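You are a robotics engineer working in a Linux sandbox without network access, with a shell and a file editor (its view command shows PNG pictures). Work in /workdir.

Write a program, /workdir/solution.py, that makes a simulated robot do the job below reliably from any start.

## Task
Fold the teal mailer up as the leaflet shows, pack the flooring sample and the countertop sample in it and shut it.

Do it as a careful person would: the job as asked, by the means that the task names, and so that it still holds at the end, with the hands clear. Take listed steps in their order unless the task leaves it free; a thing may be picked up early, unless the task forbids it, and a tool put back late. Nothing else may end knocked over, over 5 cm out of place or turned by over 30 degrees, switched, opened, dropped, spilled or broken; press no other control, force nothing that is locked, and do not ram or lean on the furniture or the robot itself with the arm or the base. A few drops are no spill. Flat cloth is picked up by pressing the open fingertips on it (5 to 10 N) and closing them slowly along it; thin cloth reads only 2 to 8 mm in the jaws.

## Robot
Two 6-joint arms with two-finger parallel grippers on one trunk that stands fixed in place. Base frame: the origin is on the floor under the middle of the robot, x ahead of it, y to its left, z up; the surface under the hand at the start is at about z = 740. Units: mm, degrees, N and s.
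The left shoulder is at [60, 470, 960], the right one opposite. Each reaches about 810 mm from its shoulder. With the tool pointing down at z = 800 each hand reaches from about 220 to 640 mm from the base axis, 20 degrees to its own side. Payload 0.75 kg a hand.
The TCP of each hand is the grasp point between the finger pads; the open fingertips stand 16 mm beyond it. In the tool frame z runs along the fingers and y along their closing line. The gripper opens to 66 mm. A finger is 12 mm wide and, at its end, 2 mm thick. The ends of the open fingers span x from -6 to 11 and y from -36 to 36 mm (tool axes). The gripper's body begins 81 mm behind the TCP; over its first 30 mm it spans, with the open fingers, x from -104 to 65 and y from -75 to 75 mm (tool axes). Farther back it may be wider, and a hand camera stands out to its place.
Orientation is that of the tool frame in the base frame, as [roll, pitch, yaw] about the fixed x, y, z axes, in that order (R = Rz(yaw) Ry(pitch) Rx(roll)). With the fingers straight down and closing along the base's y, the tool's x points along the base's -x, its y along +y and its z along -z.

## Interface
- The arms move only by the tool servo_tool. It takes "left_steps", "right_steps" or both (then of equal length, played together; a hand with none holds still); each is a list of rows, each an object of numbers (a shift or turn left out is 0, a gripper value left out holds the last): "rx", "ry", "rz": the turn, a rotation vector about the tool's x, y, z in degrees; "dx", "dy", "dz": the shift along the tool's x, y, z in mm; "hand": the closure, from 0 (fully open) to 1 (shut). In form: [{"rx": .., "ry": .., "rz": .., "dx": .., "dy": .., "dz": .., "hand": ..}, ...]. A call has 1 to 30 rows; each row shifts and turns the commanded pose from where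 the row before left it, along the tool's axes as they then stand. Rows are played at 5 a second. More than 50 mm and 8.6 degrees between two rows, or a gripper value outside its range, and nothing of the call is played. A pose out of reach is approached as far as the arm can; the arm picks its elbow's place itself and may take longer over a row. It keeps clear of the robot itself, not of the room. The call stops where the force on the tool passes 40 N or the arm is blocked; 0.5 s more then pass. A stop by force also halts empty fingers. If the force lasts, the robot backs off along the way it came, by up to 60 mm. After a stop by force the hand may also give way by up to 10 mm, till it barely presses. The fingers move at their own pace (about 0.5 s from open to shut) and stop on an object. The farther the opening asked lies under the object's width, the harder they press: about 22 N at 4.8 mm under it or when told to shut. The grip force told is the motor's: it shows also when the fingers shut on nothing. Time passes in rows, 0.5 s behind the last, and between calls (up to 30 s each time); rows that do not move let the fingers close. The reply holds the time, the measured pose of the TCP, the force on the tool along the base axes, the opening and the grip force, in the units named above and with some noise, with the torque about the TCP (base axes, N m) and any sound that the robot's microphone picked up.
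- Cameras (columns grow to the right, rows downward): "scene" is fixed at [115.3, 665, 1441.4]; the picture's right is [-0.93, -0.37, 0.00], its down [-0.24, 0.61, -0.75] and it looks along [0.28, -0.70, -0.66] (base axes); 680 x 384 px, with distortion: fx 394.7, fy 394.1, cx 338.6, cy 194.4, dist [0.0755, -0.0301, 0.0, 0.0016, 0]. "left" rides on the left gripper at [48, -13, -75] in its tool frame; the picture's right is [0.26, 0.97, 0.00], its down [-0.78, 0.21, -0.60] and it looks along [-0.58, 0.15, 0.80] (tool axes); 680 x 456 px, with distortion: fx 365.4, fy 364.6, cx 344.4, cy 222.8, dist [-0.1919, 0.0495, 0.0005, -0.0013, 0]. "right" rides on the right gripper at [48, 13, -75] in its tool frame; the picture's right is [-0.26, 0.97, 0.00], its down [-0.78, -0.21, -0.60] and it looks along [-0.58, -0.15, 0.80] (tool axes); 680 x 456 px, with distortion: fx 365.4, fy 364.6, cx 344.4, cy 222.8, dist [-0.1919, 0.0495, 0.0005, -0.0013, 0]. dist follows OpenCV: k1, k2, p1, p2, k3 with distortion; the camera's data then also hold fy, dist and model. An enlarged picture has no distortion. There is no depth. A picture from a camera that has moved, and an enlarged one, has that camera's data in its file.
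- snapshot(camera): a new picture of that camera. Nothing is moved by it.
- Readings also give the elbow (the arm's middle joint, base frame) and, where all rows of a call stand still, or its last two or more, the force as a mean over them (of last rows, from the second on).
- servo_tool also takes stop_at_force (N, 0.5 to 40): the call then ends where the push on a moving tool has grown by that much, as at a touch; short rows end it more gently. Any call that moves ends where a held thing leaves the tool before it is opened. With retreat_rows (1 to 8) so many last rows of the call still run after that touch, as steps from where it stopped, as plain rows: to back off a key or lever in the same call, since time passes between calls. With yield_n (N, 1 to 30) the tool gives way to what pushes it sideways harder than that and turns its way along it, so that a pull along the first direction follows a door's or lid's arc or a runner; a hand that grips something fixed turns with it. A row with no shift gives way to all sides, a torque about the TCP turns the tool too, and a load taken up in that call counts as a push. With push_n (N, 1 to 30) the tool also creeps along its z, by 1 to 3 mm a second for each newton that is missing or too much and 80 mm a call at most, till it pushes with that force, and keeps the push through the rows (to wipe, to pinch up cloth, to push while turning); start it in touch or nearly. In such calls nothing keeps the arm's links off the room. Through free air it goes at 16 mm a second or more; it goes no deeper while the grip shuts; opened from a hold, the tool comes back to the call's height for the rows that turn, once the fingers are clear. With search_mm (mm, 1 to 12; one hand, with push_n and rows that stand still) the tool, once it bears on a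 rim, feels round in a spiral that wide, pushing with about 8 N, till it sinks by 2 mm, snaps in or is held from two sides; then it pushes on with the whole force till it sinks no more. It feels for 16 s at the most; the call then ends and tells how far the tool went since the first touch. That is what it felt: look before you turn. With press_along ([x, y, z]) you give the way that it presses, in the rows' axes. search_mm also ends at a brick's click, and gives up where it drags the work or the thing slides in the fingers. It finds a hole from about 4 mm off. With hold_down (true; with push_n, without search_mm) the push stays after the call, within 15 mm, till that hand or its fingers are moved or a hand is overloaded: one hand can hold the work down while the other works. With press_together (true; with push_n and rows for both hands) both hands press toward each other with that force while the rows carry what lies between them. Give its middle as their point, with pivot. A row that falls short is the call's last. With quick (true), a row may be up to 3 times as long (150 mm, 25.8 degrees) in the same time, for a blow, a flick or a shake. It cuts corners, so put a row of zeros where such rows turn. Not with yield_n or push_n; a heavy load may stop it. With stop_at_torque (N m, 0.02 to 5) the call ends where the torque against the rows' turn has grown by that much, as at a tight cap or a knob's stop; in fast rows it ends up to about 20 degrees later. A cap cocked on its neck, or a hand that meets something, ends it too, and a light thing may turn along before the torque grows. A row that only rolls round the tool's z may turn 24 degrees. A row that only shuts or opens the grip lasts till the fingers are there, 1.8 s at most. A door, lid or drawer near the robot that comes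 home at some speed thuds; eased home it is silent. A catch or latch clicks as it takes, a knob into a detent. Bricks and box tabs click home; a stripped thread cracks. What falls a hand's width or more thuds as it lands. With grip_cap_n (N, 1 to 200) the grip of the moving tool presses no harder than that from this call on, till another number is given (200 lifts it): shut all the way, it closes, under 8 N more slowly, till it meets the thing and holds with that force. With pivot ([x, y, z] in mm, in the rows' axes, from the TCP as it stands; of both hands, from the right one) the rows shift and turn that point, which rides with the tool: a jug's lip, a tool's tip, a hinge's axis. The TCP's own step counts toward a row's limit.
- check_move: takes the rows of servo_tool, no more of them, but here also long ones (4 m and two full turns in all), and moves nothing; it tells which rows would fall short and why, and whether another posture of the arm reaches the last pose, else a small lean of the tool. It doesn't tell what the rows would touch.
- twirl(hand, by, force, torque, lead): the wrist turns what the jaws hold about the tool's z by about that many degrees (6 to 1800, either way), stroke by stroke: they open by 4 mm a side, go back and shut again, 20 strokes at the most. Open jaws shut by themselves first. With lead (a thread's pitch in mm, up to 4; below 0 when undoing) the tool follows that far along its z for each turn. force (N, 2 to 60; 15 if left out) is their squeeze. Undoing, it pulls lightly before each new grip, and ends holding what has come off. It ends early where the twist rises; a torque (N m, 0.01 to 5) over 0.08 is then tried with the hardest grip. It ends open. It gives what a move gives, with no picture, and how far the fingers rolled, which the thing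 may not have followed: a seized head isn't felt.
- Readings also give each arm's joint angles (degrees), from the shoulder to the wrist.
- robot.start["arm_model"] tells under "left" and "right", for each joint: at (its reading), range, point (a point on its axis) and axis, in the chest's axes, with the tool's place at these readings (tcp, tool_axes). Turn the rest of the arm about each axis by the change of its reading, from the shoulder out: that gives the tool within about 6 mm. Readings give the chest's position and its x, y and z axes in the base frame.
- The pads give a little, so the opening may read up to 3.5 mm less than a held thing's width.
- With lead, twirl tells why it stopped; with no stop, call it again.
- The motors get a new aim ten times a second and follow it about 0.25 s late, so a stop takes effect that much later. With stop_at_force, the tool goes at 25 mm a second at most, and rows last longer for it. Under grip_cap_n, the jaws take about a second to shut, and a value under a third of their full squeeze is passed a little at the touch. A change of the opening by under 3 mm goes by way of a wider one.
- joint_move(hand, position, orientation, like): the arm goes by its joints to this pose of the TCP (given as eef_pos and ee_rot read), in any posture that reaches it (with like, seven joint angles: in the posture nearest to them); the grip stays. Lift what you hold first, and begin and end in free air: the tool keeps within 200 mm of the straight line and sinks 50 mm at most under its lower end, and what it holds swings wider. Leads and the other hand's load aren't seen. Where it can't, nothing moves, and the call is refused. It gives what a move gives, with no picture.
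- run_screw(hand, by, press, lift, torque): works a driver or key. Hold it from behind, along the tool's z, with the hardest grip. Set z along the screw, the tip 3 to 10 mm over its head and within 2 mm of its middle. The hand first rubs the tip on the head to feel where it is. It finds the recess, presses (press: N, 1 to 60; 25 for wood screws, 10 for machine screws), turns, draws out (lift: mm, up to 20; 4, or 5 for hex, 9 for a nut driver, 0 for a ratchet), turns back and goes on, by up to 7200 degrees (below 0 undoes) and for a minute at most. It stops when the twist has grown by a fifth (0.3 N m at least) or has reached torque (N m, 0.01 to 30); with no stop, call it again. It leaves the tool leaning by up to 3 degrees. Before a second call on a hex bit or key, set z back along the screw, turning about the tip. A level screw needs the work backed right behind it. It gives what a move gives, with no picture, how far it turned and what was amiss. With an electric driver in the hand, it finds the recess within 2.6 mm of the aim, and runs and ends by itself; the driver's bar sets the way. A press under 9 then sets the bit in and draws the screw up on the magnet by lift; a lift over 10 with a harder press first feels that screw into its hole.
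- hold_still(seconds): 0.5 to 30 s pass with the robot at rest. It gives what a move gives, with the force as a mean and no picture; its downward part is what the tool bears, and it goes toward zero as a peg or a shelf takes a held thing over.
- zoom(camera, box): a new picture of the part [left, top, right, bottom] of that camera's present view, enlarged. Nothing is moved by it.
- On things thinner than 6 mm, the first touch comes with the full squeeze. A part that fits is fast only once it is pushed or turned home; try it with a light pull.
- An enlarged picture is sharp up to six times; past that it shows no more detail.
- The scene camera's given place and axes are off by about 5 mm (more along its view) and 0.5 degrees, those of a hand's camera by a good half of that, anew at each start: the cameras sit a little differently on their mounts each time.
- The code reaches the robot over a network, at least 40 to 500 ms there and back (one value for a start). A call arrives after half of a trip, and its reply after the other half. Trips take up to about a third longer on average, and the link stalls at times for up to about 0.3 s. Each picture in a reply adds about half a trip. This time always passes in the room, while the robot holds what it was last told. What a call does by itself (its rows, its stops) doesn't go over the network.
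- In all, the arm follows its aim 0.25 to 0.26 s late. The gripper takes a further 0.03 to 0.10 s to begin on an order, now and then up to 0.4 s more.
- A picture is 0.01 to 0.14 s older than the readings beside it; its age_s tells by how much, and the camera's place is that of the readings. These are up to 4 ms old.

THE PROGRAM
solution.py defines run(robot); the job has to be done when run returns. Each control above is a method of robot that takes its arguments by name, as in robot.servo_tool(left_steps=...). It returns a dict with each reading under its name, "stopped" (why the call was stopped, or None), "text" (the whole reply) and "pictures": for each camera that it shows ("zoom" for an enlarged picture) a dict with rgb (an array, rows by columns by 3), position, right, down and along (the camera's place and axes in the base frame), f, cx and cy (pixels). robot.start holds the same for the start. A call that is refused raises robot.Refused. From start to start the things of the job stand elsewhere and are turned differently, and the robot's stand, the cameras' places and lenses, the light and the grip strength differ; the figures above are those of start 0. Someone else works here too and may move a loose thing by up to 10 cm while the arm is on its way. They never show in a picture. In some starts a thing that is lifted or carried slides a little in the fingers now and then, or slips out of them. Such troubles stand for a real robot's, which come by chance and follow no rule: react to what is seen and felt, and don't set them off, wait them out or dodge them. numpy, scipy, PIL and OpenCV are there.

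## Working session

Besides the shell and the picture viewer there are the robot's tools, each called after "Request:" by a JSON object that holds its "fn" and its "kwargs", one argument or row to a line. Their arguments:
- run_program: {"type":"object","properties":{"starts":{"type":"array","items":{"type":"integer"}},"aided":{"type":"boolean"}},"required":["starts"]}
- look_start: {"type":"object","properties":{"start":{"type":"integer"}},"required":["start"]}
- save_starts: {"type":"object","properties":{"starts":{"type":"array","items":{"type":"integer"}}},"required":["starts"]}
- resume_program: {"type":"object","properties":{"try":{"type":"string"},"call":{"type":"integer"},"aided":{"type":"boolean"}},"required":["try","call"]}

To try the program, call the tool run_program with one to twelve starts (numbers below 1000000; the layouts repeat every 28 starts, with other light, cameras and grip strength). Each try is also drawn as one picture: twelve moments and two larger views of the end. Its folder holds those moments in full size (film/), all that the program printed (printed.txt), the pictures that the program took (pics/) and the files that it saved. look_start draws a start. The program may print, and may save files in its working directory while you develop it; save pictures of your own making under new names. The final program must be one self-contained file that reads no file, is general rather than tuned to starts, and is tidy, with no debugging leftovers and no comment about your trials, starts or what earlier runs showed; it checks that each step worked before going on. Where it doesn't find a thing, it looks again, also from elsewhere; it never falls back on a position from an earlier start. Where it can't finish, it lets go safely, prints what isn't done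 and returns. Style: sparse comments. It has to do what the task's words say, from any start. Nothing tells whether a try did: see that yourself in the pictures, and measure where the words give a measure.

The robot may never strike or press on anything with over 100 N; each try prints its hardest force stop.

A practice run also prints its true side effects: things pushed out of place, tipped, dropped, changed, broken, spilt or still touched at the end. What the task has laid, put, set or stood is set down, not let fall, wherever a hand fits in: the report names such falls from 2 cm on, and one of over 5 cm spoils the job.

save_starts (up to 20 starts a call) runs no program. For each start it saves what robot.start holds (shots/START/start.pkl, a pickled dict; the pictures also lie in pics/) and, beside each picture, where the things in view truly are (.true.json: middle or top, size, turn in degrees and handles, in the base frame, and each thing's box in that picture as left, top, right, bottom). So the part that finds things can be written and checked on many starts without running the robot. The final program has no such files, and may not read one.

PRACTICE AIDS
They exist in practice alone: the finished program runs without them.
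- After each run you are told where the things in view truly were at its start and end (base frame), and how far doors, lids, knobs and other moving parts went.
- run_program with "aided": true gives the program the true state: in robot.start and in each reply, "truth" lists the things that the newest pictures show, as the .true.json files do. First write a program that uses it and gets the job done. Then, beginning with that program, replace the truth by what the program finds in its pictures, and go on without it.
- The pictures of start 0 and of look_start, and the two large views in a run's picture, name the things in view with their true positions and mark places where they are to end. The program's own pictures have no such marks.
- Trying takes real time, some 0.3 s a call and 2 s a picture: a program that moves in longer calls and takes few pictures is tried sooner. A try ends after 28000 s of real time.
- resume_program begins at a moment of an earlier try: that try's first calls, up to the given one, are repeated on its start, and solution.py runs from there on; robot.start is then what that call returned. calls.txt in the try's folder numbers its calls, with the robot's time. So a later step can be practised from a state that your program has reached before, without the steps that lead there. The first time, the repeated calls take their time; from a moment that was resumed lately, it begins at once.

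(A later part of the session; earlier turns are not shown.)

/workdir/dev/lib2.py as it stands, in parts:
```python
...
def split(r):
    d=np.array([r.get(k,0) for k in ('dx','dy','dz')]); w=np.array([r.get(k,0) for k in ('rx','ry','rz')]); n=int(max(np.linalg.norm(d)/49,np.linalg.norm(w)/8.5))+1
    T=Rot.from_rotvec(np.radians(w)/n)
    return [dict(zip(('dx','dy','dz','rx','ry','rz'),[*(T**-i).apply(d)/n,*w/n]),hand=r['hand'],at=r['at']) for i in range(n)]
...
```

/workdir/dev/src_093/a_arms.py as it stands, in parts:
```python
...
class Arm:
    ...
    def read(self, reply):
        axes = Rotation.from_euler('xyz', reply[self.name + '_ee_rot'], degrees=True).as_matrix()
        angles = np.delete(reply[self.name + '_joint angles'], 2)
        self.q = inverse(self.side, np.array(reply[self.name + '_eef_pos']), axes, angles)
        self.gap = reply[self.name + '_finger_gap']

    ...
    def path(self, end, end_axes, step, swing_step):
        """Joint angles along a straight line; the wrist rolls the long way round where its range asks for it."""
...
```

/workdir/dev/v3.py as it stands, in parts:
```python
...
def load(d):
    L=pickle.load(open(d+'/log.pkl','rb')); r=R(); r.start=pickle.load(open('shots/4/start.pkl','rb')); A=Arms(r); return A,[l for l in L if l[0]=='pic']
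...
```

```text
truly, at the end (base frame, mm): teal mailer middle [354.0, 12.0, 741.0], turned -96.0 degrees; model steps middle [345.0, 485.0, 748.0], turned -90.0 degrees; model bed middle [260.0, 465.0, 753.0], turned -90.0 degrees; teal mailer left wall top middle [363.0, 102.0, 807.0], turned to 89.7 degrees (shut 90.0, open 0.0); teal mailer right wall top middle [345.0, -78.0, 807.0], turned to 88.5 degrees (shut 90.0, open 0.0); model roof middle [475.0, 525.0, 763.0], turned -88.0 degrees; teal mailer left outer wall middle [363.0, 105.0, 774.0], turned to 89.6 degrees (shut 90.0, open 0.0); teal mailer left inner wall middle [363.0, 98.0, 775.0], turned to 89.7 degrees (shut 90.0, open 0.0); model sofa middle [255.0, 540.0, 752.0], turned -90.0 degrees; teal mailer left lid wing middle [365.0, 89.0, 781.0], turned to 100.1 degrees (shut 90.0, open 0.0); teal mailer right outer wall middle [344.0, -81.0, 774.0], turned to 89.6 degrees (shut 90.0, open 0.0); model porch middle [335.0, 575.0, 758.0], turned -90.0 degrees; teal mailer right inner wall middle [345.0, -74.0, 775.0], turned to 90.9 degrees (shut 90.0, open 0.0); teal mailer right lid wing middle [349.0, -66.0, 781.0], turned to 99.1 degrees (shut 90.0, open 0.0); teal mailer lid middle [356.0, 12.0, 804.0], turned to 92.8 degrees (shut 90.0, open 0.0); model tree middle [420.0, 650.0, 769.0], turned -90.0 degrees
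truly, parts that move: teal mailer left outer wall turns from 90 (shut) to 0 (open) degrees: -0 at the start, -0.1 to 90.9 on the way, 89.6 at the end; teal mailer left front ear turns from 90 (shut) to 0 (open) degrees: -0 at the start, -31.7 to 172 on the way, 89.5 at the end; teal mailer left wall top turns from 90 (shut) to 0 (open) degrees: 0 at the start, -0.3 to 95.1 on the way, 89.7 at the end; teal mailer left inner wall turns from 90 (shut) to 0 (open) degrees: 0 at the start, 0 to 109 on the way, 89.7 at the end; teal mailer left back ear turns from 90 (shut) to 0 (open) degrees: 0 at the start, 0 to 172 on the way, 89.5 at the end; teal mailer front wall turns from 90 (shut) to 0 (open) degrees: 0 at the start, 0 to 148 on the way, 91.2 at the end; teal mailer right back ear turns from 90 (shut) to 0 (open) degrees: 0 at the start, 0 to 172 on the way, 89.4 at the end; teal mailer right outer wall turns from 90 (shut) to 0 (open) degrees: -0 at the start, -0.1 to 90.7 on the way, 89.6 at the end
The mailer is folded, packed and shut.

start 106: the program ran to its end; ended at 1469 s after 808 calls; force stops 0; side effects: none; picture: runs/094_start106/film.png
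truly, at the start (base frame, mm): teal mailer middle [387.0, -100.0, 741.0], turned -127.0 degrees; flooring sample middle [377.0, -360.0, 748.0], turned -101.0 degrees; teal mailer inside top [390.0, -102.0, 743.0], turned -127.0 degrees; countertop sample middle [365.0, 251.0, 748.0], turned 93.0 degrees; teal mailer left front ear middle [386.0, 45.0, 741.0], turned to -0.0 degrees (shut 90.0, open 0.0); teal mailer front wall middle [316.0, -47.0, 741.0], turned to 0.0 degrees (shut 90.0, open 0.0); teal mailer right back ear middle [389.0, -244.0, 741.0], turned to 0.0 degrees (shut 90.0, open 0.0); teal mailer right outer wall middle [312.0, -201.0, 741.0], turned to -0.0 degrees (shut 90.0, open 0.0); teal mailer left outer wall middle [463.0, 1.0, 741.0], turned to -0.0 degrees (shut 90.0, open 0.0); teal mailer right wall top middle [290.0, -229.0, 741.0], turned to 0.0 degrees (shut 90.0, open 0.0); teal mailer left wall top middle [484.0, 30.0, 741.0], turned to 0.0 degrees (shut 90.0, open 0.0); teal mailer right inner wall middle [269.0, -258.0, 741.0], turned to 0.0 degrees (shut 90.0, open 0.0); teal mailer left inner wall middle [505.0, 58.0, 741.0], turned to 0.0 degrees (shut 90.0, open 0.0); teal mailer right lid wing middle [465.0, -290.0, 741.0], turned to 0.0 degrees (shut 90.0, open 0.0); teal mailer back wall middle [459.0, -153.0, 741.0], turned to -0.0 degrees (shut 90.0, open 0.0); teal mailer right front ear middle [248.0, -139.0, 741.0], turned to -0.0 degrees (shut 90.0, open 0.0)
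truly, at the end (base frame, mm): teal mailer middle [349.0, 2.0, 741.0], turned -95.0 degrees; model steps middle [345.0, 435.0, 748.0], turned -90.0 degrees; model bed middle [260.0, 415.0, 753.0], turned -90.0 degrees; model roof middle [475.0, 475.0, 763.0], turned -88.0 degrees; model sofa middle [255.0, 490.0, 752.0], turned -90.0 degrees; model porch middle [335.0, 525.0, 758.0], turned -90.0 degrees; teal mailer left wall top middle [356.0, 92.0, 806.0], turned to 93.2 degrees (shut 90.0, open 0.0); teal mailer right wall top middle [342.0, -88.0, 806.0], turned to 92.1 degrees (shut 90.0, open 0.0); teal mailer left outer wall middle [356.0, 95.0, 774.0], turned to 89.6 degrees (shut 90.0, open 0.0); teal mailer right outer wall middle [341.0, -92.0, 774.0], turned to 89.6 degrees (shut 90.0, open 0.0); teal mailer left lid wing middle [358.0, 83.0, 781.0], turned to 89.9 degrees (shut 90.0, open 0.0); teal mailer left inner wall middle [355.0, 88.0, 774.0], turned to 86.1 degrees (shut 90.0, open 0.0); teal mailer right lid wing middle [345.0, -80.0, 781.0], turned to 90.2 degrees (shut 90.0, open 0.0); teal mailer right inner wall middle [342.0, -84.0, 774.0], turned to 87.3 degrees (shut 90.0, open 0.0); model kitchen counter middle [254.0, 580.0, 756.0], turned -90.0 degrees; model tree middle [420.0, 600.0, 769.0], turned -90.0 degrees
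truly, parts that move: teal mailer left front ear turns from 90 (shut) to 0 (open) degrees: -0 at the start, -51.9 to 172 on the way, 89.5 at the end; teal mailer front wall turns from 90 (shut) to 0 (open) degrees: 0 at the start, 0 to 153.1 on the way, 91.2 at the end; teal mailer right back ear turns from 90 (shut) to 0 (open) degrees: 0 at the start, 0 to 172 on the way, 89.5 at the end; teal mailer right outer wall turns from 90 (shut) to 0 (open) degrees: -0 at the start, -0.2 to 90.7 on the way, 89.6 at the end; teal mailer left outer wall turns from 90 (shut) to 0 (open) degrees: -0 at the start, -0.1 to 90.9 on the way, 89.6 at the end; teal mailer right wall top turns from 90 (shut) to 0 (open) degrees: 0 at the start, -0.2 to 98.2 on the way, 92.1 at the end; teal mailer left wall top turns from 90 (shut) to 0 (open) degrees: 0 at the start, -0.3 to 94.7 on the way, 93.2 at the end; teal mailer right inner wall turns from 90 (shut) to 0 (open) degrees: 0 at the start, -0.1 to 109.2 on the way, 87.3 at the end
The mailer is folded, packed and shut.

start 107: the program ran to its end; ended at 1654 s after 774 calls; force stops 0; side effects: none; picture: runs/094_start107/film.png
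truly, at the start (base frame, mm): teal mailer middle [327.0, -26.0, 741.0], turned -71.0 degrees; flooring sample middle [336.0, -321.0, 748.0], turned -147.0 degrees; teal mailer inside top [331.0, -25.0, 743.0], turned -71.0 degrees; countertop sample middle [441.0, 322.0, 748.0], turned -157.0 degrees; teal mailer right outer wall middle [369.0, -145.0, 741.0], turned to -0.0 degrees (shut 90.0, open 0.0); teal mailer right front ear middle [282.0, -164.0, 741.0], turned to -0.0 degrees (shut 90.0, open 0.0); teal mailer left inner wall middle [263.0, 160.0, 741.0], turned to 0.0 degrees (shut 90.0, open 0.0); teal mailer left wall top middle [275.0, 127.0, 741.0], turned to 0.0 degrees (shut 90.0, open 0.0); teal mailer right wall top middle [380.0, -179.0, 741.0], turned to 0.0 degrees (shut 90.0, open 0.0); teal mailer left back ear middle [373.0, 111.0, 741.0], turned to 0.0 degrees (shut 90.0, open 0.0); teal mailer left outer wall middle [286.0, 93.0, 741.0], turned to -0.0 degrees (shut 90.0, open 0.0); teal mailer right inner wall middle [392.0, -213.0, 741.0], turned to 0.0 degrees (shut 90.0, open 0.0); teal mailer front wall middle [244.0, -55.0, 741.0], turned to 0.0 degrees (shut 90.0, open 0.0); teal mailer right back ear middle [448.0, -106.0, 741.0], turned to 0.0 degrees (shut 90.0, open 0.0); teal mailer left lid wing middle [460.0, 132.0, 741.0], turned to 0.0 degrees (shut 90.0, open 0.0); teal mailer left front ear middle [207.0, 54.0, 741.0], turned to -0.0 degrees (shut 90.0, open 0.0)
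truly, at the end (base frame, mm): teal mailer middle [345.0, 1.0, 741.0], turned -95.0 degrees; model steps middle [345.0, 485.0, 748.0], turned -90.0 degrees; model bed middle [260.0, 465.0, 753.0], turned -90.0 degrees; teal mailer left wall top middle [354.0, 91.0, 806.0], turned to 92.1 degrees (shut 90.0, open 0.0); teal mailer right wall top middle [337.0, -89.0, 806.0], turned to 92.0 degrees (shut 90.0, open 0.0); model roof middle [475.0, 525.0, 763.0], turned -88.0 degrees; teal mailer left outer wall middle [354.0, 94.0, 774.0], turned to 89.6 degrees (shut 90.0, open 0.0); teal mailer right outer wall middle [337.0, -92.0, 774.0], turned to 89.6 degrees (shut 90.0, open 0.0); model sofa middle [255.0, 540.0, 752.0], turned -90.0 degrees; teal mailer left lid wing middle [356.0, 83.0, 781.0], turned to 89.1 degrees (shut 90.0, open 0.0); teal mailer left inner wall middle [353.0, 87.0, 774.0], turned to 87.2 degrees (shut 90.0, open 0.0); teal mailer right inner wall middle [337.0, -85.0, 774.0], turned to 87.3 degrees (shut 90.0, open 0.0); teal mailer right lid wing middle [341.0, -80.0, 781.0], turned to 92.7 degrees (shut 90.0, open 0.0); model porch middle [335.0, 575.0, 758.0], turned -90.0 degrees; teal mailer lid middle [348.0, 1.0, 805.0], turned to 92.6 degrees (shut 90.0, open 0.0); model kitchen counter middle [254.0, 630.0, 756.0], turned -90.0 degrees
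truly, parts that move: teal mailer right outer wall turns from 90 (shut) to 0 (open) degrees: -0 at the start, -0.2 to 90.7 on the way, 89.6 at the end; teal mailer right front ear turns from 90 (shut) to 0 (open) degrees: -0 at the start, -47.4 to 172 on the way, 89.5 at the end; teal mailer left inner wall turns from 90 (shut) to 0 (open) degrees: 0 at the start, -0.1 to 109.3 on the way, 87.2 at the end; teal mailer left wall top turns from 90 (shut) to 0 (open) degrees: 0 at the start, -0.2 to 94.8 on the way, 92.1 at the end; teal mailer right wall top turns from 90 (shut) to 0 (open) degrees: 0 at the start, -0.3 to 98.1 on the way, 92 at the end; teal mailer left back ear turns from 90 (shut) to 0 (open) degrees: 0 at the start, 0 to 172 on the way, 89.5 at the end; teal mailer left outer wall turns from 90 (shut) to 0 (open) degrees: -0 at the start, -0.2 to 90.9 on the way, 89.6 at the end; teal mailer right inner wall turns from 90 (shut) to 0 (open) degrees: 0 at the start, 0 to 102 on the way, 87.3 at the end
The mailer is folded, packed and shut.

start 108: the program ran to its end; ended at 1550 s after 927 calls; force stops 0; side effects: none; picture: runs/094_start108/film.png
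truly, at the start (base frame, mm): teal mailer middle [368.0, -34.0, 741.0], turned -115.0 degrees; flooring sample middle [510.0, -342.0, 748.0], turned -143.0 degrees; teal mailer inside top [372.0, -36.0, 743.0], turned -115.0 degrees; countertop sample middle [493.0, 309.0, 748.0], turned -1.0 degrees; teal mailer right back ear middle [400.0, -175.0, 741.0], turned to 0.0 degrees (shut 90.0, open 0.0); teal mailer right lid wing middle [484.0, -204.0, 741.0], turned to 0.0 degrees (shut 90.0, open 0.0); teal mailer right wall top middle [301.0, -181.0, 741.0], turned to 0.0 degrees (shut 90.0, open 0.0); teal mailer right outer wall middle [316.0, -149.0, 741.0], turned to -0.0 degrees (shut 90.0, open 0.0); teal mailer right inner wall middle [286.0, -213.0, 741.0], turned to 0.0 degrees (shut 90.0, open 0.0); teal mailer back wall middle [449.0, -72.0, 741.0], turned to -0.0 degrees (shut 90.0, open 0.0); teal mailer lid middle [529.0, -108.0, 741.0], turned to -0.0 degrees (shut 90.0, open 0.0); teal mailer left front ear middle [337.0, 107.0, 741.0], turned to -0.0 degrees (shut 90.0, open 0.0); teal mailer left outer wall middle [421.0, 80.0, 741.0], turned to -0.0 degrees (shut 90.0, open 0.0); teal mailer left wall top middle [436.0, 113.0, 741.0], turned to 0.0 degrees (shut 90.0, open 0.0); teal mailer front wall middle [288.0, 3.0, 741.0], turned to 0.0 degrees (shut 90.0, open 0.0); teal mailer tuck flap middle [605.0, -143.0, 741.0], turned to -0.0 degrees (shut 90.0, open 0.0)
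truly, at the end (base frame, mm): teal mailer middle [333.0, -1.0, 741.0], turned -99.0 degrees; model bed middle [310.0, 415.0, 753.0], turned -90.0 degrees; model steps middle [395.0, 435.0, 748.0], turned -90.0 degrees; model sofa middle [305.0, 490.0, 752.0], turned -90.0 degrees; teal mailer right wall top middle [320.0, -90.0, 806.0], turned to 91.9 degrees (shut 90.0, open 0.0); model porch middle [385.0, 525.0, 758.0], turned -90.0 degrees; teal mailer left wall top middle [347.0, 88.0, 806.0], turned to 91.8 degrees (shut 90.0, open 0.0); teal mailer right outer wall middle [319.0, -93.0, 774.0], turned to 89.6 degrees (shut 90.0, open 0.0); teal mailer right inner wall middle [320.0, -86.0, 774.0], turned to 87.5 degrees (shut 90.0, open 0.0); model roof middle [525.0, 475.0, 763.0], turned -88.0 degrees; teal mailer right lid wing middle [325.0, -79.0, 781.0], turned to 98.0 degrees (shut 90.0, open 0.0); teal mailer left outer wall middle [347.0, 91.0, 774.0], turned to 89.6 degrees (shut 90.0, open 0.0); teal mailer left inner wall middle [346.0, 84.0, 774.0], turned to 87.6 degrees (shut 90.0, open 0.0); teal mailer left lid wing middle [348.0, 76.0, 781.0], turned to 98.5 degrees (shut 90.0, open 0.0); model kitchen counter middle [305.0, 580.0, 756.0], turned -90.0 degrees; model bathtub middle [385.0, 600.0, 749.0], turned -90.0 degrees
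truly, parts that move: teal mailer right back ear turns from 90 (shut) to 0 (open) degrees: 0 at the start, 0 to 172 on the way, 89.5 at the end; teal mailer right lid wing turns from 90 (shut) to 0 (open) degrees: 0 at the start, 0 to 168.7 on the way, 98 at the end; teal mailer right wall top turns from 90 (shut) to 0 (open) degrees: 0 at the start, -0.2 to 99 on the way, 91.9 at the end; teal mailer right outer wall turns from 90 (shut) to 0 (open) degrees: -0 at the start, -0.2 to 90.7 on the way, 89.6 at the end; teal mailer right inner wall turns from 90 (shut) to 0 (open) degrees: 0 at the start, -0.1 to 109.3 on the way, 87.5 at the end; teal mailer back wall turns from 90 (shut) to 0 (open) degrees: -0 at the start, -0.5 to 92.4 on the way, 89.3 at the end; teal mailer lid turns from 90 (shut) to 0 (open) degrees: -0 at the start, -60.8 to 97.9 on the way, 92.9 at the end; teal mailer left front ear turns from 90 (shut) to 0 (open) degrees: -0 at the start, -46.8 to 172 on the way, 89.5 at the end
The mailer is folded, packed and shut.

start 109: the program ran to its end; ended at 1459 s after 819 calls; force stops 1, the hardest at 40 N; side effects: none; picture: runs/094_start109/film.png
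truly, at the start (base frame, mm): teal mailer middle [277.0, 22.0, 741.0], turned -91.0 degrees; flooring sample middle [361.0, -307.0, 748.0], turned 111.0 degrees; teal mailer inside top [281.0, 22.0, 743.0], turned -91.0 degrees; countertop sample middle [229.0, 374.0, 748.0], turned 131.0 degrees; teal mailer right back ear middle [363.0, -94.0, 741.0], turned to 0.0 degrees (shut 90.0, open 0.0); teal mailer right outer wall middle [275.0, -104.0, 741.0], turned to -0.0 degrees (shut 90.0, open 0.0); teal mailer right wall top middle [274.0, -140.0, 741.0], turned to 0.0 degrees (shut 90.0, open 0.0); teal mailer right inner wall middle [274.0, -175.0, 741.0], turned to 0.0 degrees (shut 90.0, open 0.0); teal mailer right lid wing middle [452.0, -87.0, 741.0], turned to 0.0 degrees (shut 90.0, open 0.0); teal mailer back wall middle [366.0, 21.0, 741.0], turned to -0.0 degrees (shut 90.0, open 0.0); teal mailer right front ear middle [187.0, -91.0, 741.0], turned to -0.0 degrees (shut 90.0, open 0.0); teal mailer left outer wall middle [279.0, 148.0, 741.0], turned to -0.0 degrees (shut 90.0, open 0.0); teal mailer left back ear middle [367.0, 136.0, 741.0], turned to 0.0 degrees (shut 90.0, open 0.0); teal mailer left wall top middle [280.0, 184.0, 741.0], turned to 0.0 degrees (shut 90.0, open 0.0); teal mailer lid middle [454.0, 19.0, 741.0], turned to -0.0 degrees (shut 90.0, open 0.0); teal mailer left inner wall middle [281.0, 219.0, 741.0], turned to 0.0 degrees (shut 90.0, open 0.0)
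truly, at the end (base frame, mm): teal mailer middle [344.0, -4.0, 741.0], turned -95.0 degrees; teal mailer right wall top middle [337.0, -94.0, 806.0], turned to 90.7 degrees (shut 90.0, open 0.0); teal mailer left wall top middle [352.0, 85.0, 806.0], turned to 91.1 degrees (shut 90.0, open 0.0); model steps middle [295.0, 535.0, 748.0], turned -90.0 degrees; teal mailer right outer wall middle [337.0, -98.0, 774.0], turned to 89.6 degrees (shut 90.0, open 0.0); teal mailer left outer wall middle [352.0, 89.0, 774.0], turned to 89.6 degrees (shut 90.0, open 0.0); teal mailer right inner wall middle [337.0, -91.0, 774.0], turned to 88.6 degrees (shut 90.0, open 0.0); teal mailer right lid wing middle [341.0, -82.0, 781.0], turned to 99.7 degrees (shut 90.0, open 0.0); teal mailer left inner wall middle [352.0, 82.0, 774.0], turned to 88.3 degrees (shut 90.0, open 0.0); model bed middle [210.0, 515.0, 753.0], turned -90.0 degrees; teal mailer left lid wing middle [354.0, 74.0, 780.0], turned to 96.2 degrees (shut 90.0, open 0.0); model roof middle [425.0, 575.0, 763.0], turned -88.0 degrees; model sofa middle [205.0, 590.0, 752.0], turned -90.0 degrees; model porch middle [285.0, 625.0, 758.0], turned -90.0 degrees; teal mailer lid middle [347.0, -5.0, 804.0], turned to 92.9 degrees (shut 90.0, open 0.0); teal mailer back wall middle [401.0, -9.0, 774.0], turned to 89.3 degrees (shut 90.0, open 0.0)
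truly, parts that move: teal mailer right back ear turns from 90 (shut) to 0 (open) degrees: 0 at the start, 0 to 172 on the way, 89.5 at the end; teal mailer right outer wall turns from 90 (shut) to 0 (open) degrees: -0 at the start, -0.2 to 90.7 on the way, 89.6 at the end; teal mailer right wall top turns from 90 (shut) to 0 (open) degrees: 0 at the start, -0.2 to 98.3 on the way, 90.7 at the end; teal mailer right inner wall turns from 90 (shut) to 0 (open) degrees: 0 at the start, -0.2 to 109.1 on the way, 88.6 at the end; teal mailer right lid wing turns from 90 (shut) to 0 (open) degrees: 0 at the start, 0 to 171.2 on the way, 99.7 at the end; teal mailer back wall turns from 90 (shut) to 0 (open) degrees: -0 at the start, -0.1 to 91.5 on the way, 89.3 at the end; teal mailer right front ear turns from 90 (shut) to 0 (open) degrees: -0 at the start, -44 to 172 on the way, 89.5 at the end; teal mailer left outer wall turns from 90 (shut) to 0 (open) degrees: -0 at the start, -0.2 to 90.8 on the way, 89.6 at the end
The mailer is folded, packed and shut.

start 110: the program ran to its end; ended at 1428 s after 720 calls; force stops 0; side effects: none; picture: runs/094_start110/film.png
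truly, at the start (base frame, mm): teal mailer middle [352.0, -38.0, 741.0], turned -112.0 degrees; flooring sample middle [400.0, -388.0, 748.0], turned 14.0 degrees; teal mailer inside top [356.0, -39.0, 743.0], turned -112.0 degrees; countertop sample middle [499.0, 331.0, 748.0], turned -177.0 degrees; teal mailer right back ear middle [390.0, -177.0, 741.0], turned to 0.0 degrees (shut 90.0, open 0.0); teal mailer right wall top middle [291.0, -188.0, 741.0], turned to 0.0 degrees (shut 90.0, open 0.0); teal mailer right outer wall middle [304.0, -154.0, 741.0], turned to -0.0 degrees (shut 90.0, open 0.0); teal mailer right inner wall middle [278.0, -220.0, 741.0], turned to 0.0 degrees (shut 90.0, open 0.0); teal mailer left front ear middle [314.0, 102.0, 741.0], turned to -0.0 degrees (shut 90.0, open 0.0); teal mailer right lid wing middle [476.0, -203.0, 741.0], turned to 0.0 degrees (shut 90.0, open 0.0); teal mailer front wall middle [270.0, -4.0, 741.0], turned to 0.0 degrees (shut 90.0, open 0.0); teal mailer left outer wall middle [400.0, 79.0, 741.0], turned to -0.0 degrees (shut 90.0, open 0.0); teal mailer back wall middle [435.0, -72.0, 741.0], turned to -0.0 degrees (shut 90.0, open 0.0); teal mailer left wall top middle [413.0, 112.0, 741.0], turned to 0.0 degrees (shut 90.0, open 0.0); teal mailer right front ear middle [227.0, -111.0, 741.0], turned to -0.0 degrees (shut 90.0, open 0.0); teal mailer lid middle [515.0, -104.0, 741.0], turned to -0.0 degrees (shut 90.0, open 0.0)
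truly, at the end (base frame, mm): teal mailer middle [350.0, 3.0, 741.0], turned -96.0 degrees; model steps middle [345.0, 485.0, 748.0], turned -90.0 degrees; model bed middle [260.0, 465.0, 753.0], turned -90.0 degrees; teal mailer left wall top middle [360.0, 92.0, 806.0], turned to 91.9 degrees (shut 90.0, open 0.0); teal mailer right wall top middle [341.0, -87.0, 806.0], turned to 92.0 degrees (shut 90.0, open 0.0); model roof middle [475.0, 525.0, 763.0], turned -88.0 degrees; teal mailer left outer wall middle [360.0, 96.0, 774.0], turned to 89.6 degrees (shut 90.0, open 0.0); teal mailer right outer wall middle [341.0, -90.0, 774.0], turned to 89.6 degrees (shut 90.0, open 0.0); teal mailer left inner wall middle [359.0, 89.0, 774.0], turned to 87.4 degrees (shut 90.0, open 0.0); model sofa middle [255.0, 540.0, 752.0], turned -90.0 degrees; teal mailer right inner wall middle [342.0, -83.0, 774.0], turned to 87.3 degrees (shut 90.0, open 0.0); teal mailer left lid wing middle [362.0, 82.0, 781.0], turned to 94.7 degrees (shut 90.0, open 0.0); teal mailer right lid wing middle [345.0, -77.0, 781.0], turned to 95.1 degrees (shut 90.0, open 0.0); model porch middle [335.0, 575.0, 758.0], turned -90.0 degrees; teal mailer lid middle [353.0, 3.0, 805.0], turned to 92.6 degrees (shut 90.0, open 0.0); model tree middle [420.0, 650.0, 769.0], turned -90.0 degrees
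truly, parts that move: teal mailer right back ear turns from 90 (shut) to 0 (open) degrees: 0 at the start, 0 to 172 on the way, 89.5 at the end; teal mailer right wall top turns from 90 (shut) to 0 (open) degrees: 0 at the start, -0.1 to 98.2 on the way, 92 at the end; teal mailer right outer wall turns from 90 (shut) to 0 (open) degrees: -0 at the start, -0.1 to 90.7 on the way, 89.6 at the end; teal mailer right inner wall turns from 90 (shut) to 0 (open) degrees: 0 at the start, 0 to 107.6 on the way, 87.3 at the end; teal mailer left front ear turns from 90 (shut) to 0 (open) degrees: -0 at the start, -41.5 to 172 on the way, 89.5 at the end; teal mailer right lid wing turns from 90 (shut) to 0 (open) degrees: 0 at the start, 0 to 166.6 on the way, 95.1 at the end; teal mailer front wall turns from 90 (shut) to 0 (open) degrees: 0 at the start, 0 to 150.3 on the way, 91.2 at the end; teal mailer left outer wall turns from 90 (shut) to 0 (open) degrees: -0 at the start, -0.2 to 91 on the way, 89.6 at the end
The mailer is folded, packed and shut.

start 111: the program ran to its end; ended at 1923 s after 997 calls; force stops 0; side effects: none; picture: runs/094_start111/film.png
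truly, at the start (base frame, mm): teal mailer middle [308.0, -41.0, 741.0], turned -101.0 degrees; flooring sample middle [281.0, -379.0, 748.0], turned -148.0 degrees; teal mailer inside top [312.0, -42.0, 743.0], turned -101.0 degrees; countertop sample middle [434.0, 256.0, 748.0], turned 171.0 degrees; teal mailer left wall top middle [338.0, 118.0, 741.0], turned to 0.0 degrees (shut 90.0, open 0.0); teal mailer left outer wall middle [332.0, 82.0, 741.0], turned to -0.0 degrees (shut 90.0, open 0.0); teal mailer left inner wall middle [345.0, 152.0, 741.0], turned to 0.0 degrees (shut 90.0, open 0.0); teal mailer left front ear middle [243.0, 88.0, 741.0], turned to -0.0 degrees (shut 90.0, open 0.0); teal mailer left back ear middle [415.0, 55.0, 741.0], turned to 0.0 degrees (shut 90.0, open 0.0); teal mailer front wall middle [221.0, -25.0, 741.0], turned to 0.0 degrees (shut 90.0, open 0.0); teal mailer back wall middle [395.0, -58.0, 741.0], turned to -0.0 degrees (shut 90.0, open 0.0); teal mailer left lid wing middle [501.0, 29.0, 741.0], turned to 0.0 degrees (shut 90.0, open 0.0); teal mailer right lid wing middle [461.0, -179.0, 741.0], turned to 0.0 degrees (shut 90.0, open 0.0); teal mailer right back ear middle [372.0, -171.0, 741.0], turned to 0.0 degrees (shut 90.0, open 0.0); teal mailer lid middle [481.0, -75.0, 741.0], turned to -0.0 degrees (shut 90.0, open 0.0); teal mailer right inner wall middle [271.0, -235.0, 741.0], turned to 0.0 degrees (shut 90.0, open 0.0)
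truly, at the end (base frame, mm): teal mailer middle [349.0, 14.0, 741.0], turned -95.0 degrees; model steps middle [345.0, 485.0, 748.0], turned -90.0 degrees; model bed middle [260.0, 465.0, 753.0], turned -90.0 degrees; teal mailer left wall top middle [357.0, 104.0, 806.0], turned to 90.5 degrees (shut 90.0, open 0.0); teal mailer left outer wall middle [357.0, 108.0, 774.0], turned to 89.6 degrees (shut 90.0, open 0.0); teal mailer left inner wall middle [357.0, 100.0, 774.0], turned to 88.8 degrees (shut 90.0, open 0.0); teal mailer right wall top middle [341.0, -75.0, 807.0], turned to 90.1 degrees (shut 90.0, open 0.0); teal mailer left lid wing middle [359.0, 91.0, 781.0], turned to 101.3 degrees (shut 90.0, open 0.0); model roof middle [475.0, 525.0, 763.0], turned -88.0 degrees; model sofa middle [255.0, 540.0, 752.0], turned -90.0 degrees; model porch middle [335.0, 575.0, 758.0], turned -90.0 degrees; teal mailer right outer wall middle [341.0, -79.0, 774.0], turned to 89.6 degrees (shut 90.0, open 0.0); teal mailer right inner wall middle [341.0, -72.0, 775.0], turned to 89.2 degrees (shut 90.0, open 0.0); teal mailer right lid wing middle [345.0, -63.0, 781.0], turned to 99.8 degrees (shut 90.0, open 0.0); teal mailer lid middle [351.0, 14.0, 804.0], turned to 92.9 degrees (shut 90.0, open 0.0); teal mailer front wall middle [293.0, 19.0, 774.0], turned to 91.2 degrees (shut 90.0, open 0.0)
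truly, parts that move: teal mailer left wall top turns from 90 (shut) to 0 (open) degrees: 0 at the start, -0.3 to 98.1 on the way, 90.5 at the end; teal mailer left outer wall turns from 90 (shut) to 0 (open) degrees: -0 at the start, -0.2 to 90.8 on the way, 89.6 at the end; teal mailer left inner wall turns from 90 (shut) to 0 (open) degrees: 0 at the start, 0 to 109.2 on the way, 88.8 at the end; teal mailer left front ear turns from 90 (shut) to 0 (open) degrees: -0 at the start, -41.3 to 172 on the way, 89.5 at the end; teal mailer left back ear turns from 90 (shut) to 0 (open) degrees: 0 at the start, 0 to 172 on the way, 89.5 at the end; teal mailer front wall turns from 90 (shut) to 0 (open) degrees: 0 at the start, 0 to 150.2 on the way, 91.2 at the end; teal mailer back wall turns from 90 (shut) to 0 (open) degrees: -0 at the start, -0.4 to 92.5 on the way, 89.3 at the end; teal mailer left lid wing turns from 90 (shut) to 0 (open) degrees: 0 at the start, 0 to 170.3 on the way, 101.3 at the end
The mailer is folded, packed and shut.
```

```bash
cd /workdir; cp solution.py dev/sol_094.py; ls runs/094_start100; ls runs/094_start100/film; ls runs/094_start100/pics | wc -l; ls runs/094_start100/pics | tail -8; tail -5 runs/094_start100/calls.txt
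```

```text
calls.txt
film
film.png
pics
printed.txt
solution.py
00_0s.png
01_50s.png
02_112s.png
03_151s.png
04_249s.png
05_392s.png
06_611s.png
07_803s.png
08_998s.png
09_1182s.png
10_1467s.png
11_1798s.png
500
980_right.json
980_right.png
986_zoom.json
986_zoom.png
987_left.json
987_left.png
988_right.json
988_right.png
924 1790.7 s servo_tool
925 1796.9 s servo_tool
926 1797.2 s zoom
927 1797.6 s snapshot
928 1798.0 s snapshot
```

View /workdir/runs/094_start100/film.png

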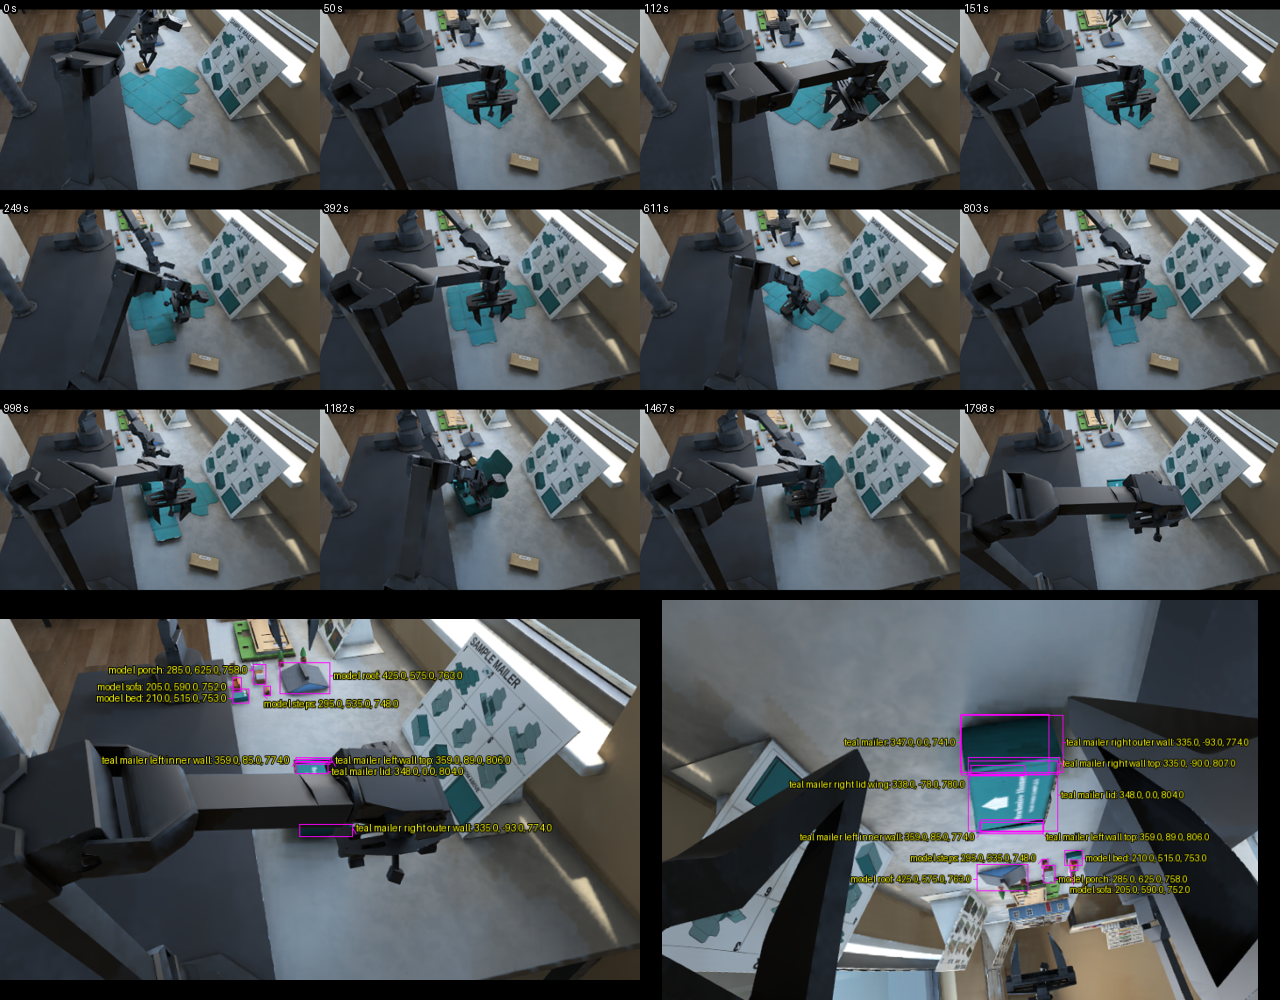

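```bash
cd /workdir; cat > dev/endv.py <<'E'
import sys,glob,os,json,numpy as np,cv2
run=sys.argv[1]
def crop(f,pt,half=150,size=300):
    j=json.load(open(f.replace('.png','.json'))); im=cv2.imread(f)
    R=np.array([j['right'],j['down'],j['along']]); l=R@(np.array(pt)-j['position'])
    x,y=l[:2]/l[2]; k=j.get('dist',[0]*5); r2=x*x+y*y; g=1+k[0]*r2+k[1]*r2*r2
    u,v=x*g*j['f']+j['cx'],y*g*j['f']+j['cy']; h=half*j['f']/l[2]
    M=np.array([[size/2/h,0,size/2-u*size/2/h],[0,size/2/h,size/2-v*size/2/h]])
    o=cv2.warpAffine(im,M,(size,size),flags=cv2.INTER_CUBIC)
    return np.clip(255*(o/255.)**.7,0,255).astype(np.uint8)
tiles=[]
for d in sorted(glob.glob('runs/%s_start*'%run)):
    for cam in('left','right'):
        fs=sorted(glob.glob(d+'/pics/*_%s.png'%cam),key=lambda f:int(os.path.basename(f).split('_')[0]))
        t=crop(fs[-1],(347,0,785),110,260); cv2.putText(t,d.split('start')[1]+' '+cam,(3,15),0,.55,(0,255,255),2); tiles.append(t)
while len(tiles)%6: tiles.append(tiles[0]*0)
cv2.imwrite('dev/endv_%s.png'%run,np.vstack([np.hstack(tiles[i:i+6]) for i in range(0,len(tiles),6)]))
E
python3 dev/endv.py 094; for s in 100 101 102 103 104 105 106 107 108 109 110 111; do echo $s $(ls runs/094_start$s/pics | wc -l) $(ls runs/094_start$s/pics | sort -n | head -1) $(ls runs/094_start$s/pics | sort -n | tail -1); done
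```

```text
100 500 000_left.json 988_right.png
101 396 000_left.json 803_right.png
102 392 000_left.json 793_right.png
103 552 000_left.json 1065_right.png
104 426 000_left.json 866_right.png
105 582 000_left.json 1128_right.png
106 426 000_left.json 868_right.png
107 414 000_left.json 836_right.png
108 496 000_left.json 987_right.png
109 436 000_left.json 877_right.png
110 392 000_left.json 777_right.png
111 552 000_left.json 1061_right.png
```

View /workdir/dev/endv_094.png

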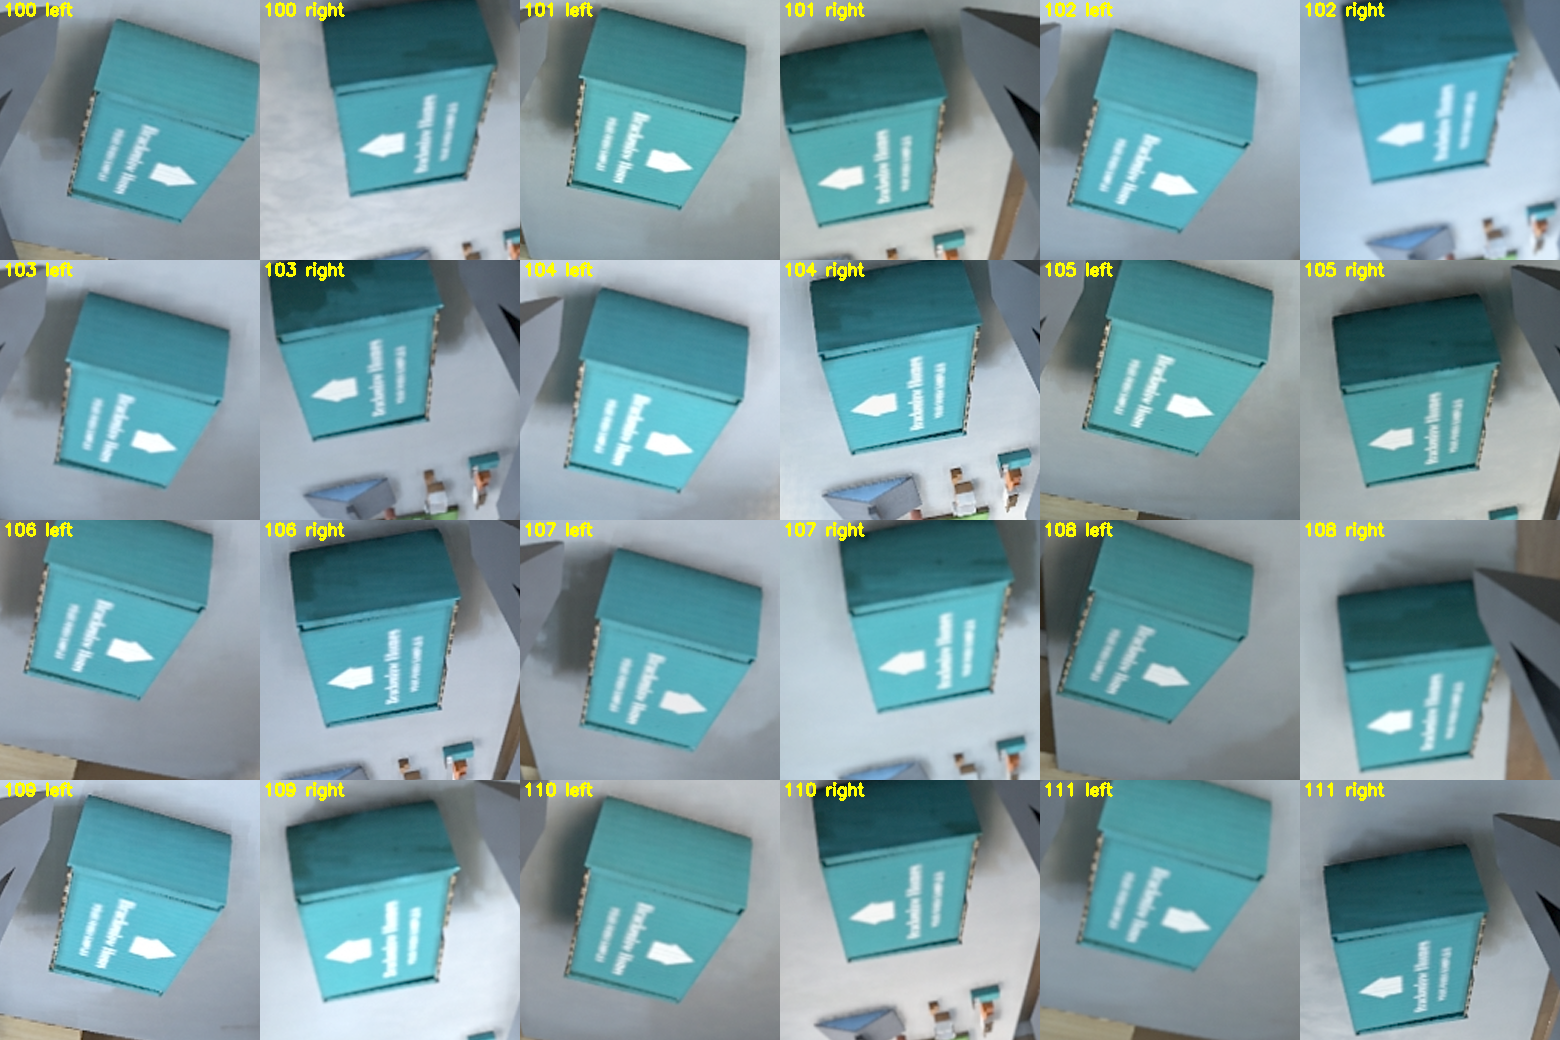

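```bash
cd /workdir; cat runs/094_start101/pics/803_right.json; echo; cat > dev/inv.py <<'E'
import sys,glob,os,json,numpy as np,cv2
exec(open('dev/endv.py').read().split('tiles=[]')[0])
tiles=[]
for d in sorted(glob.glob('runs/%s_start*'%run)):
    fs=sorted([f for f in glob.glob(d+'/pics/*.png') if 'left' in f or 'right' in f],key=lambda f:int(os.path.basename(f).split('_')[0]))
    c=[]
    for f in fs:
        j=json.load(open(f.replace('.png','.json'))); p=np.array(j['position'])
        if abs(p[0]-320)<130 and abs(p[1])<110 and p[2]<1020: c.append(f)
    for f in (c[-3],c[-2]):
        t=crop(f,(345,0,775),95,260); cv2.putText(t,d.split('start')[1]+' '+os.path.basename(f)[:-4],(3,15),0,.55,(0,255,255),2); tiles.append(t)
while len(tiles)%6: tiles.append(tiles[0]*0)
cv2.imwrite('dev/inv_%s.png'%run,np.vstack([np.hstack(tiles[i:i+6]) for i in range(0,len(tiles),6)]))
E
python3 dev/inv.py 094
```

```text
{"position": [330.9, -419.2, 1025.9], "right": [-0.9384, 0.3338, 0.0892], "down": [0.2349, 0.4273, 0.8731], "along": [0.2533, 0.8403, -0.4794], "f": 365.4, "cx": 344.4, "cy": 222.8, "fy": 364.6, "dist": [-0.1919, 0.0495, 0.0005, -0.0013, 0], "model": "radial", "age_s": 0.044}
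```

View /workdir/dev/inv_094.png

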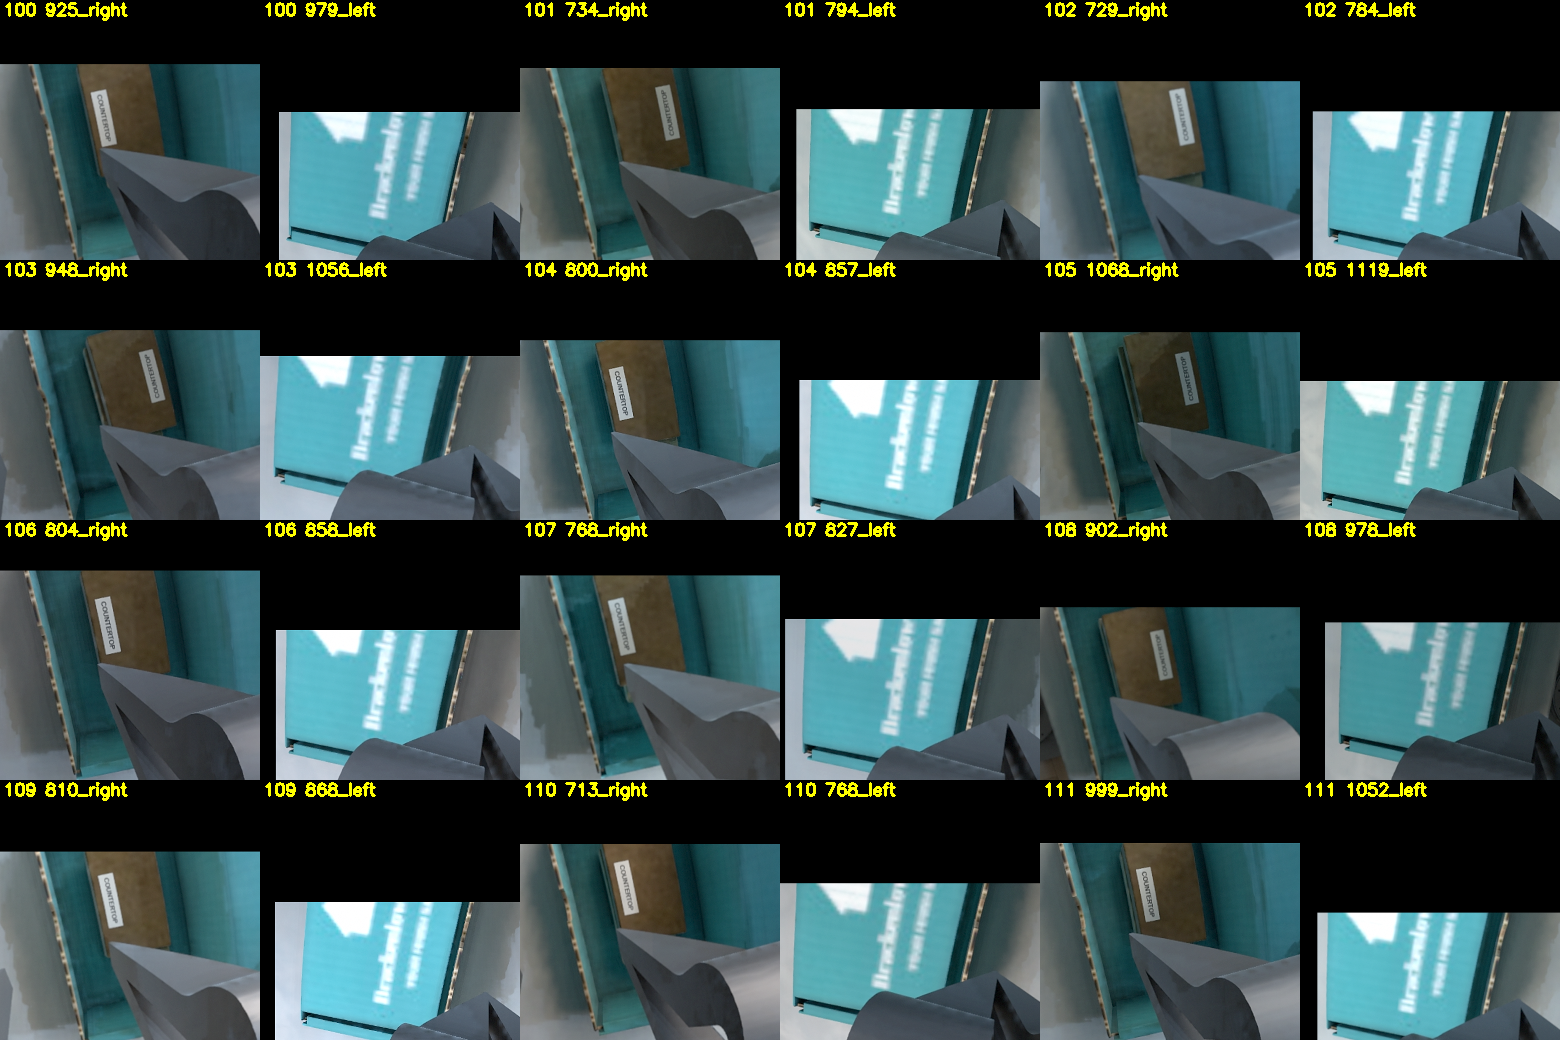

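```bash
cd /workdir; head -3 runs/094_start109/calls.txt; awk '{print $4}' runs/094_start109/calls.txt | sort | uniq -c; cat > dev/seq.py <<'E'
import sys,glob
for d in sorted(glob.glob('runs/%s_start*'%sys.argv[1])):
    L=[l.split() for l in open(d+'/calls.txt') if l[0].isdigit()]
    out=[]
    for a,b in zip(L,L[1:]):
        if b[3]=='hold_still': out.append('w%d@%s'%(round(float(b[1])-float(a[1])-.4),b[0]))
        if b[3]=='joint_move' and a[3]!='joint_move': out.append('STOP@%s'%a[0])
    print(d[-3:],' '.join(out))
E
python3 dev/seq.py 094; cat runs/094_start109/printed.txt
```

```text
1 0.1 s snapshot
2 3.7 s servo_tool
3 3.9 s snapshot
      9 hold_still
      4 joint_move
    591 servo_tool
    156 snapshot
     59 zoom
100 w7@158 w7@219 w10@445 w4@635 w18@646 w4@702 w18@713 w6@814 w8@911
101 w7@154 w7@216 w10@287 w4@465 w18@476 STOP@480 w4@543 w18@554 w6@651 STOP@714 STOP@717 w8@730
102 w7@136 w7@203 w10@279 w4@458 w18@469 w4@532 w18@543 w7@643 STOP@707 w8@717
103 w7@154 w7@219 w10@295 w4@486 w18@497 w5@562 w18@573 w6@668 STOP@731 STOP@734 w8@745 w7@804 w7@827 w8@982
104 w7@159 w7@227 w10@307 w4@532 w18@543 w4@606 w18@616 w6@716 STOP@778 STOP@782 w8@792
105 w7@166 w7@229 w10@307 w4@496 w18@507 w4@572 w18@583 w6@703 STOP@765 w8@775 w6@804 w6@827 STOP@891 w8@903 w6@937 w6@977 w8@1048
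106 w7@159 w7@220 w10@345 w4@534 w18@545 w4@610 w18@621 w6@717 w8@791
107 w8@157 w8@215 w11@293 w5@478 w19@489 w5@548 w19@558 w7@656 STOP@741 STOP@744 w9@757
108 w7@148 w7@230 w10@405 w4@605 w18@616 w4@680 w18@691 STOP@693 w6@791 STOP@899 w8@910
109 w7@157 w7@226 STOP@302 w10@348 w4@529 w18@539 w4@594 w18@605 w6@725 STOP@792 w8@802
110 w7@136 w7@194 w10@269 w4@449 w18@460 w4@519 w18@530 w6@629 STOP@691 w8@703
111 w7@157 w7@221 w10@296 w4@475 w18@485 STOP@489 w4@546 w18@557 w6@650 STOP@714 w8@724 w6@755 w6@778 STOP@841 w8@852 w6@884 w6@907 STOP@968 w8@980
The mailer is folded, packed and shut.
```

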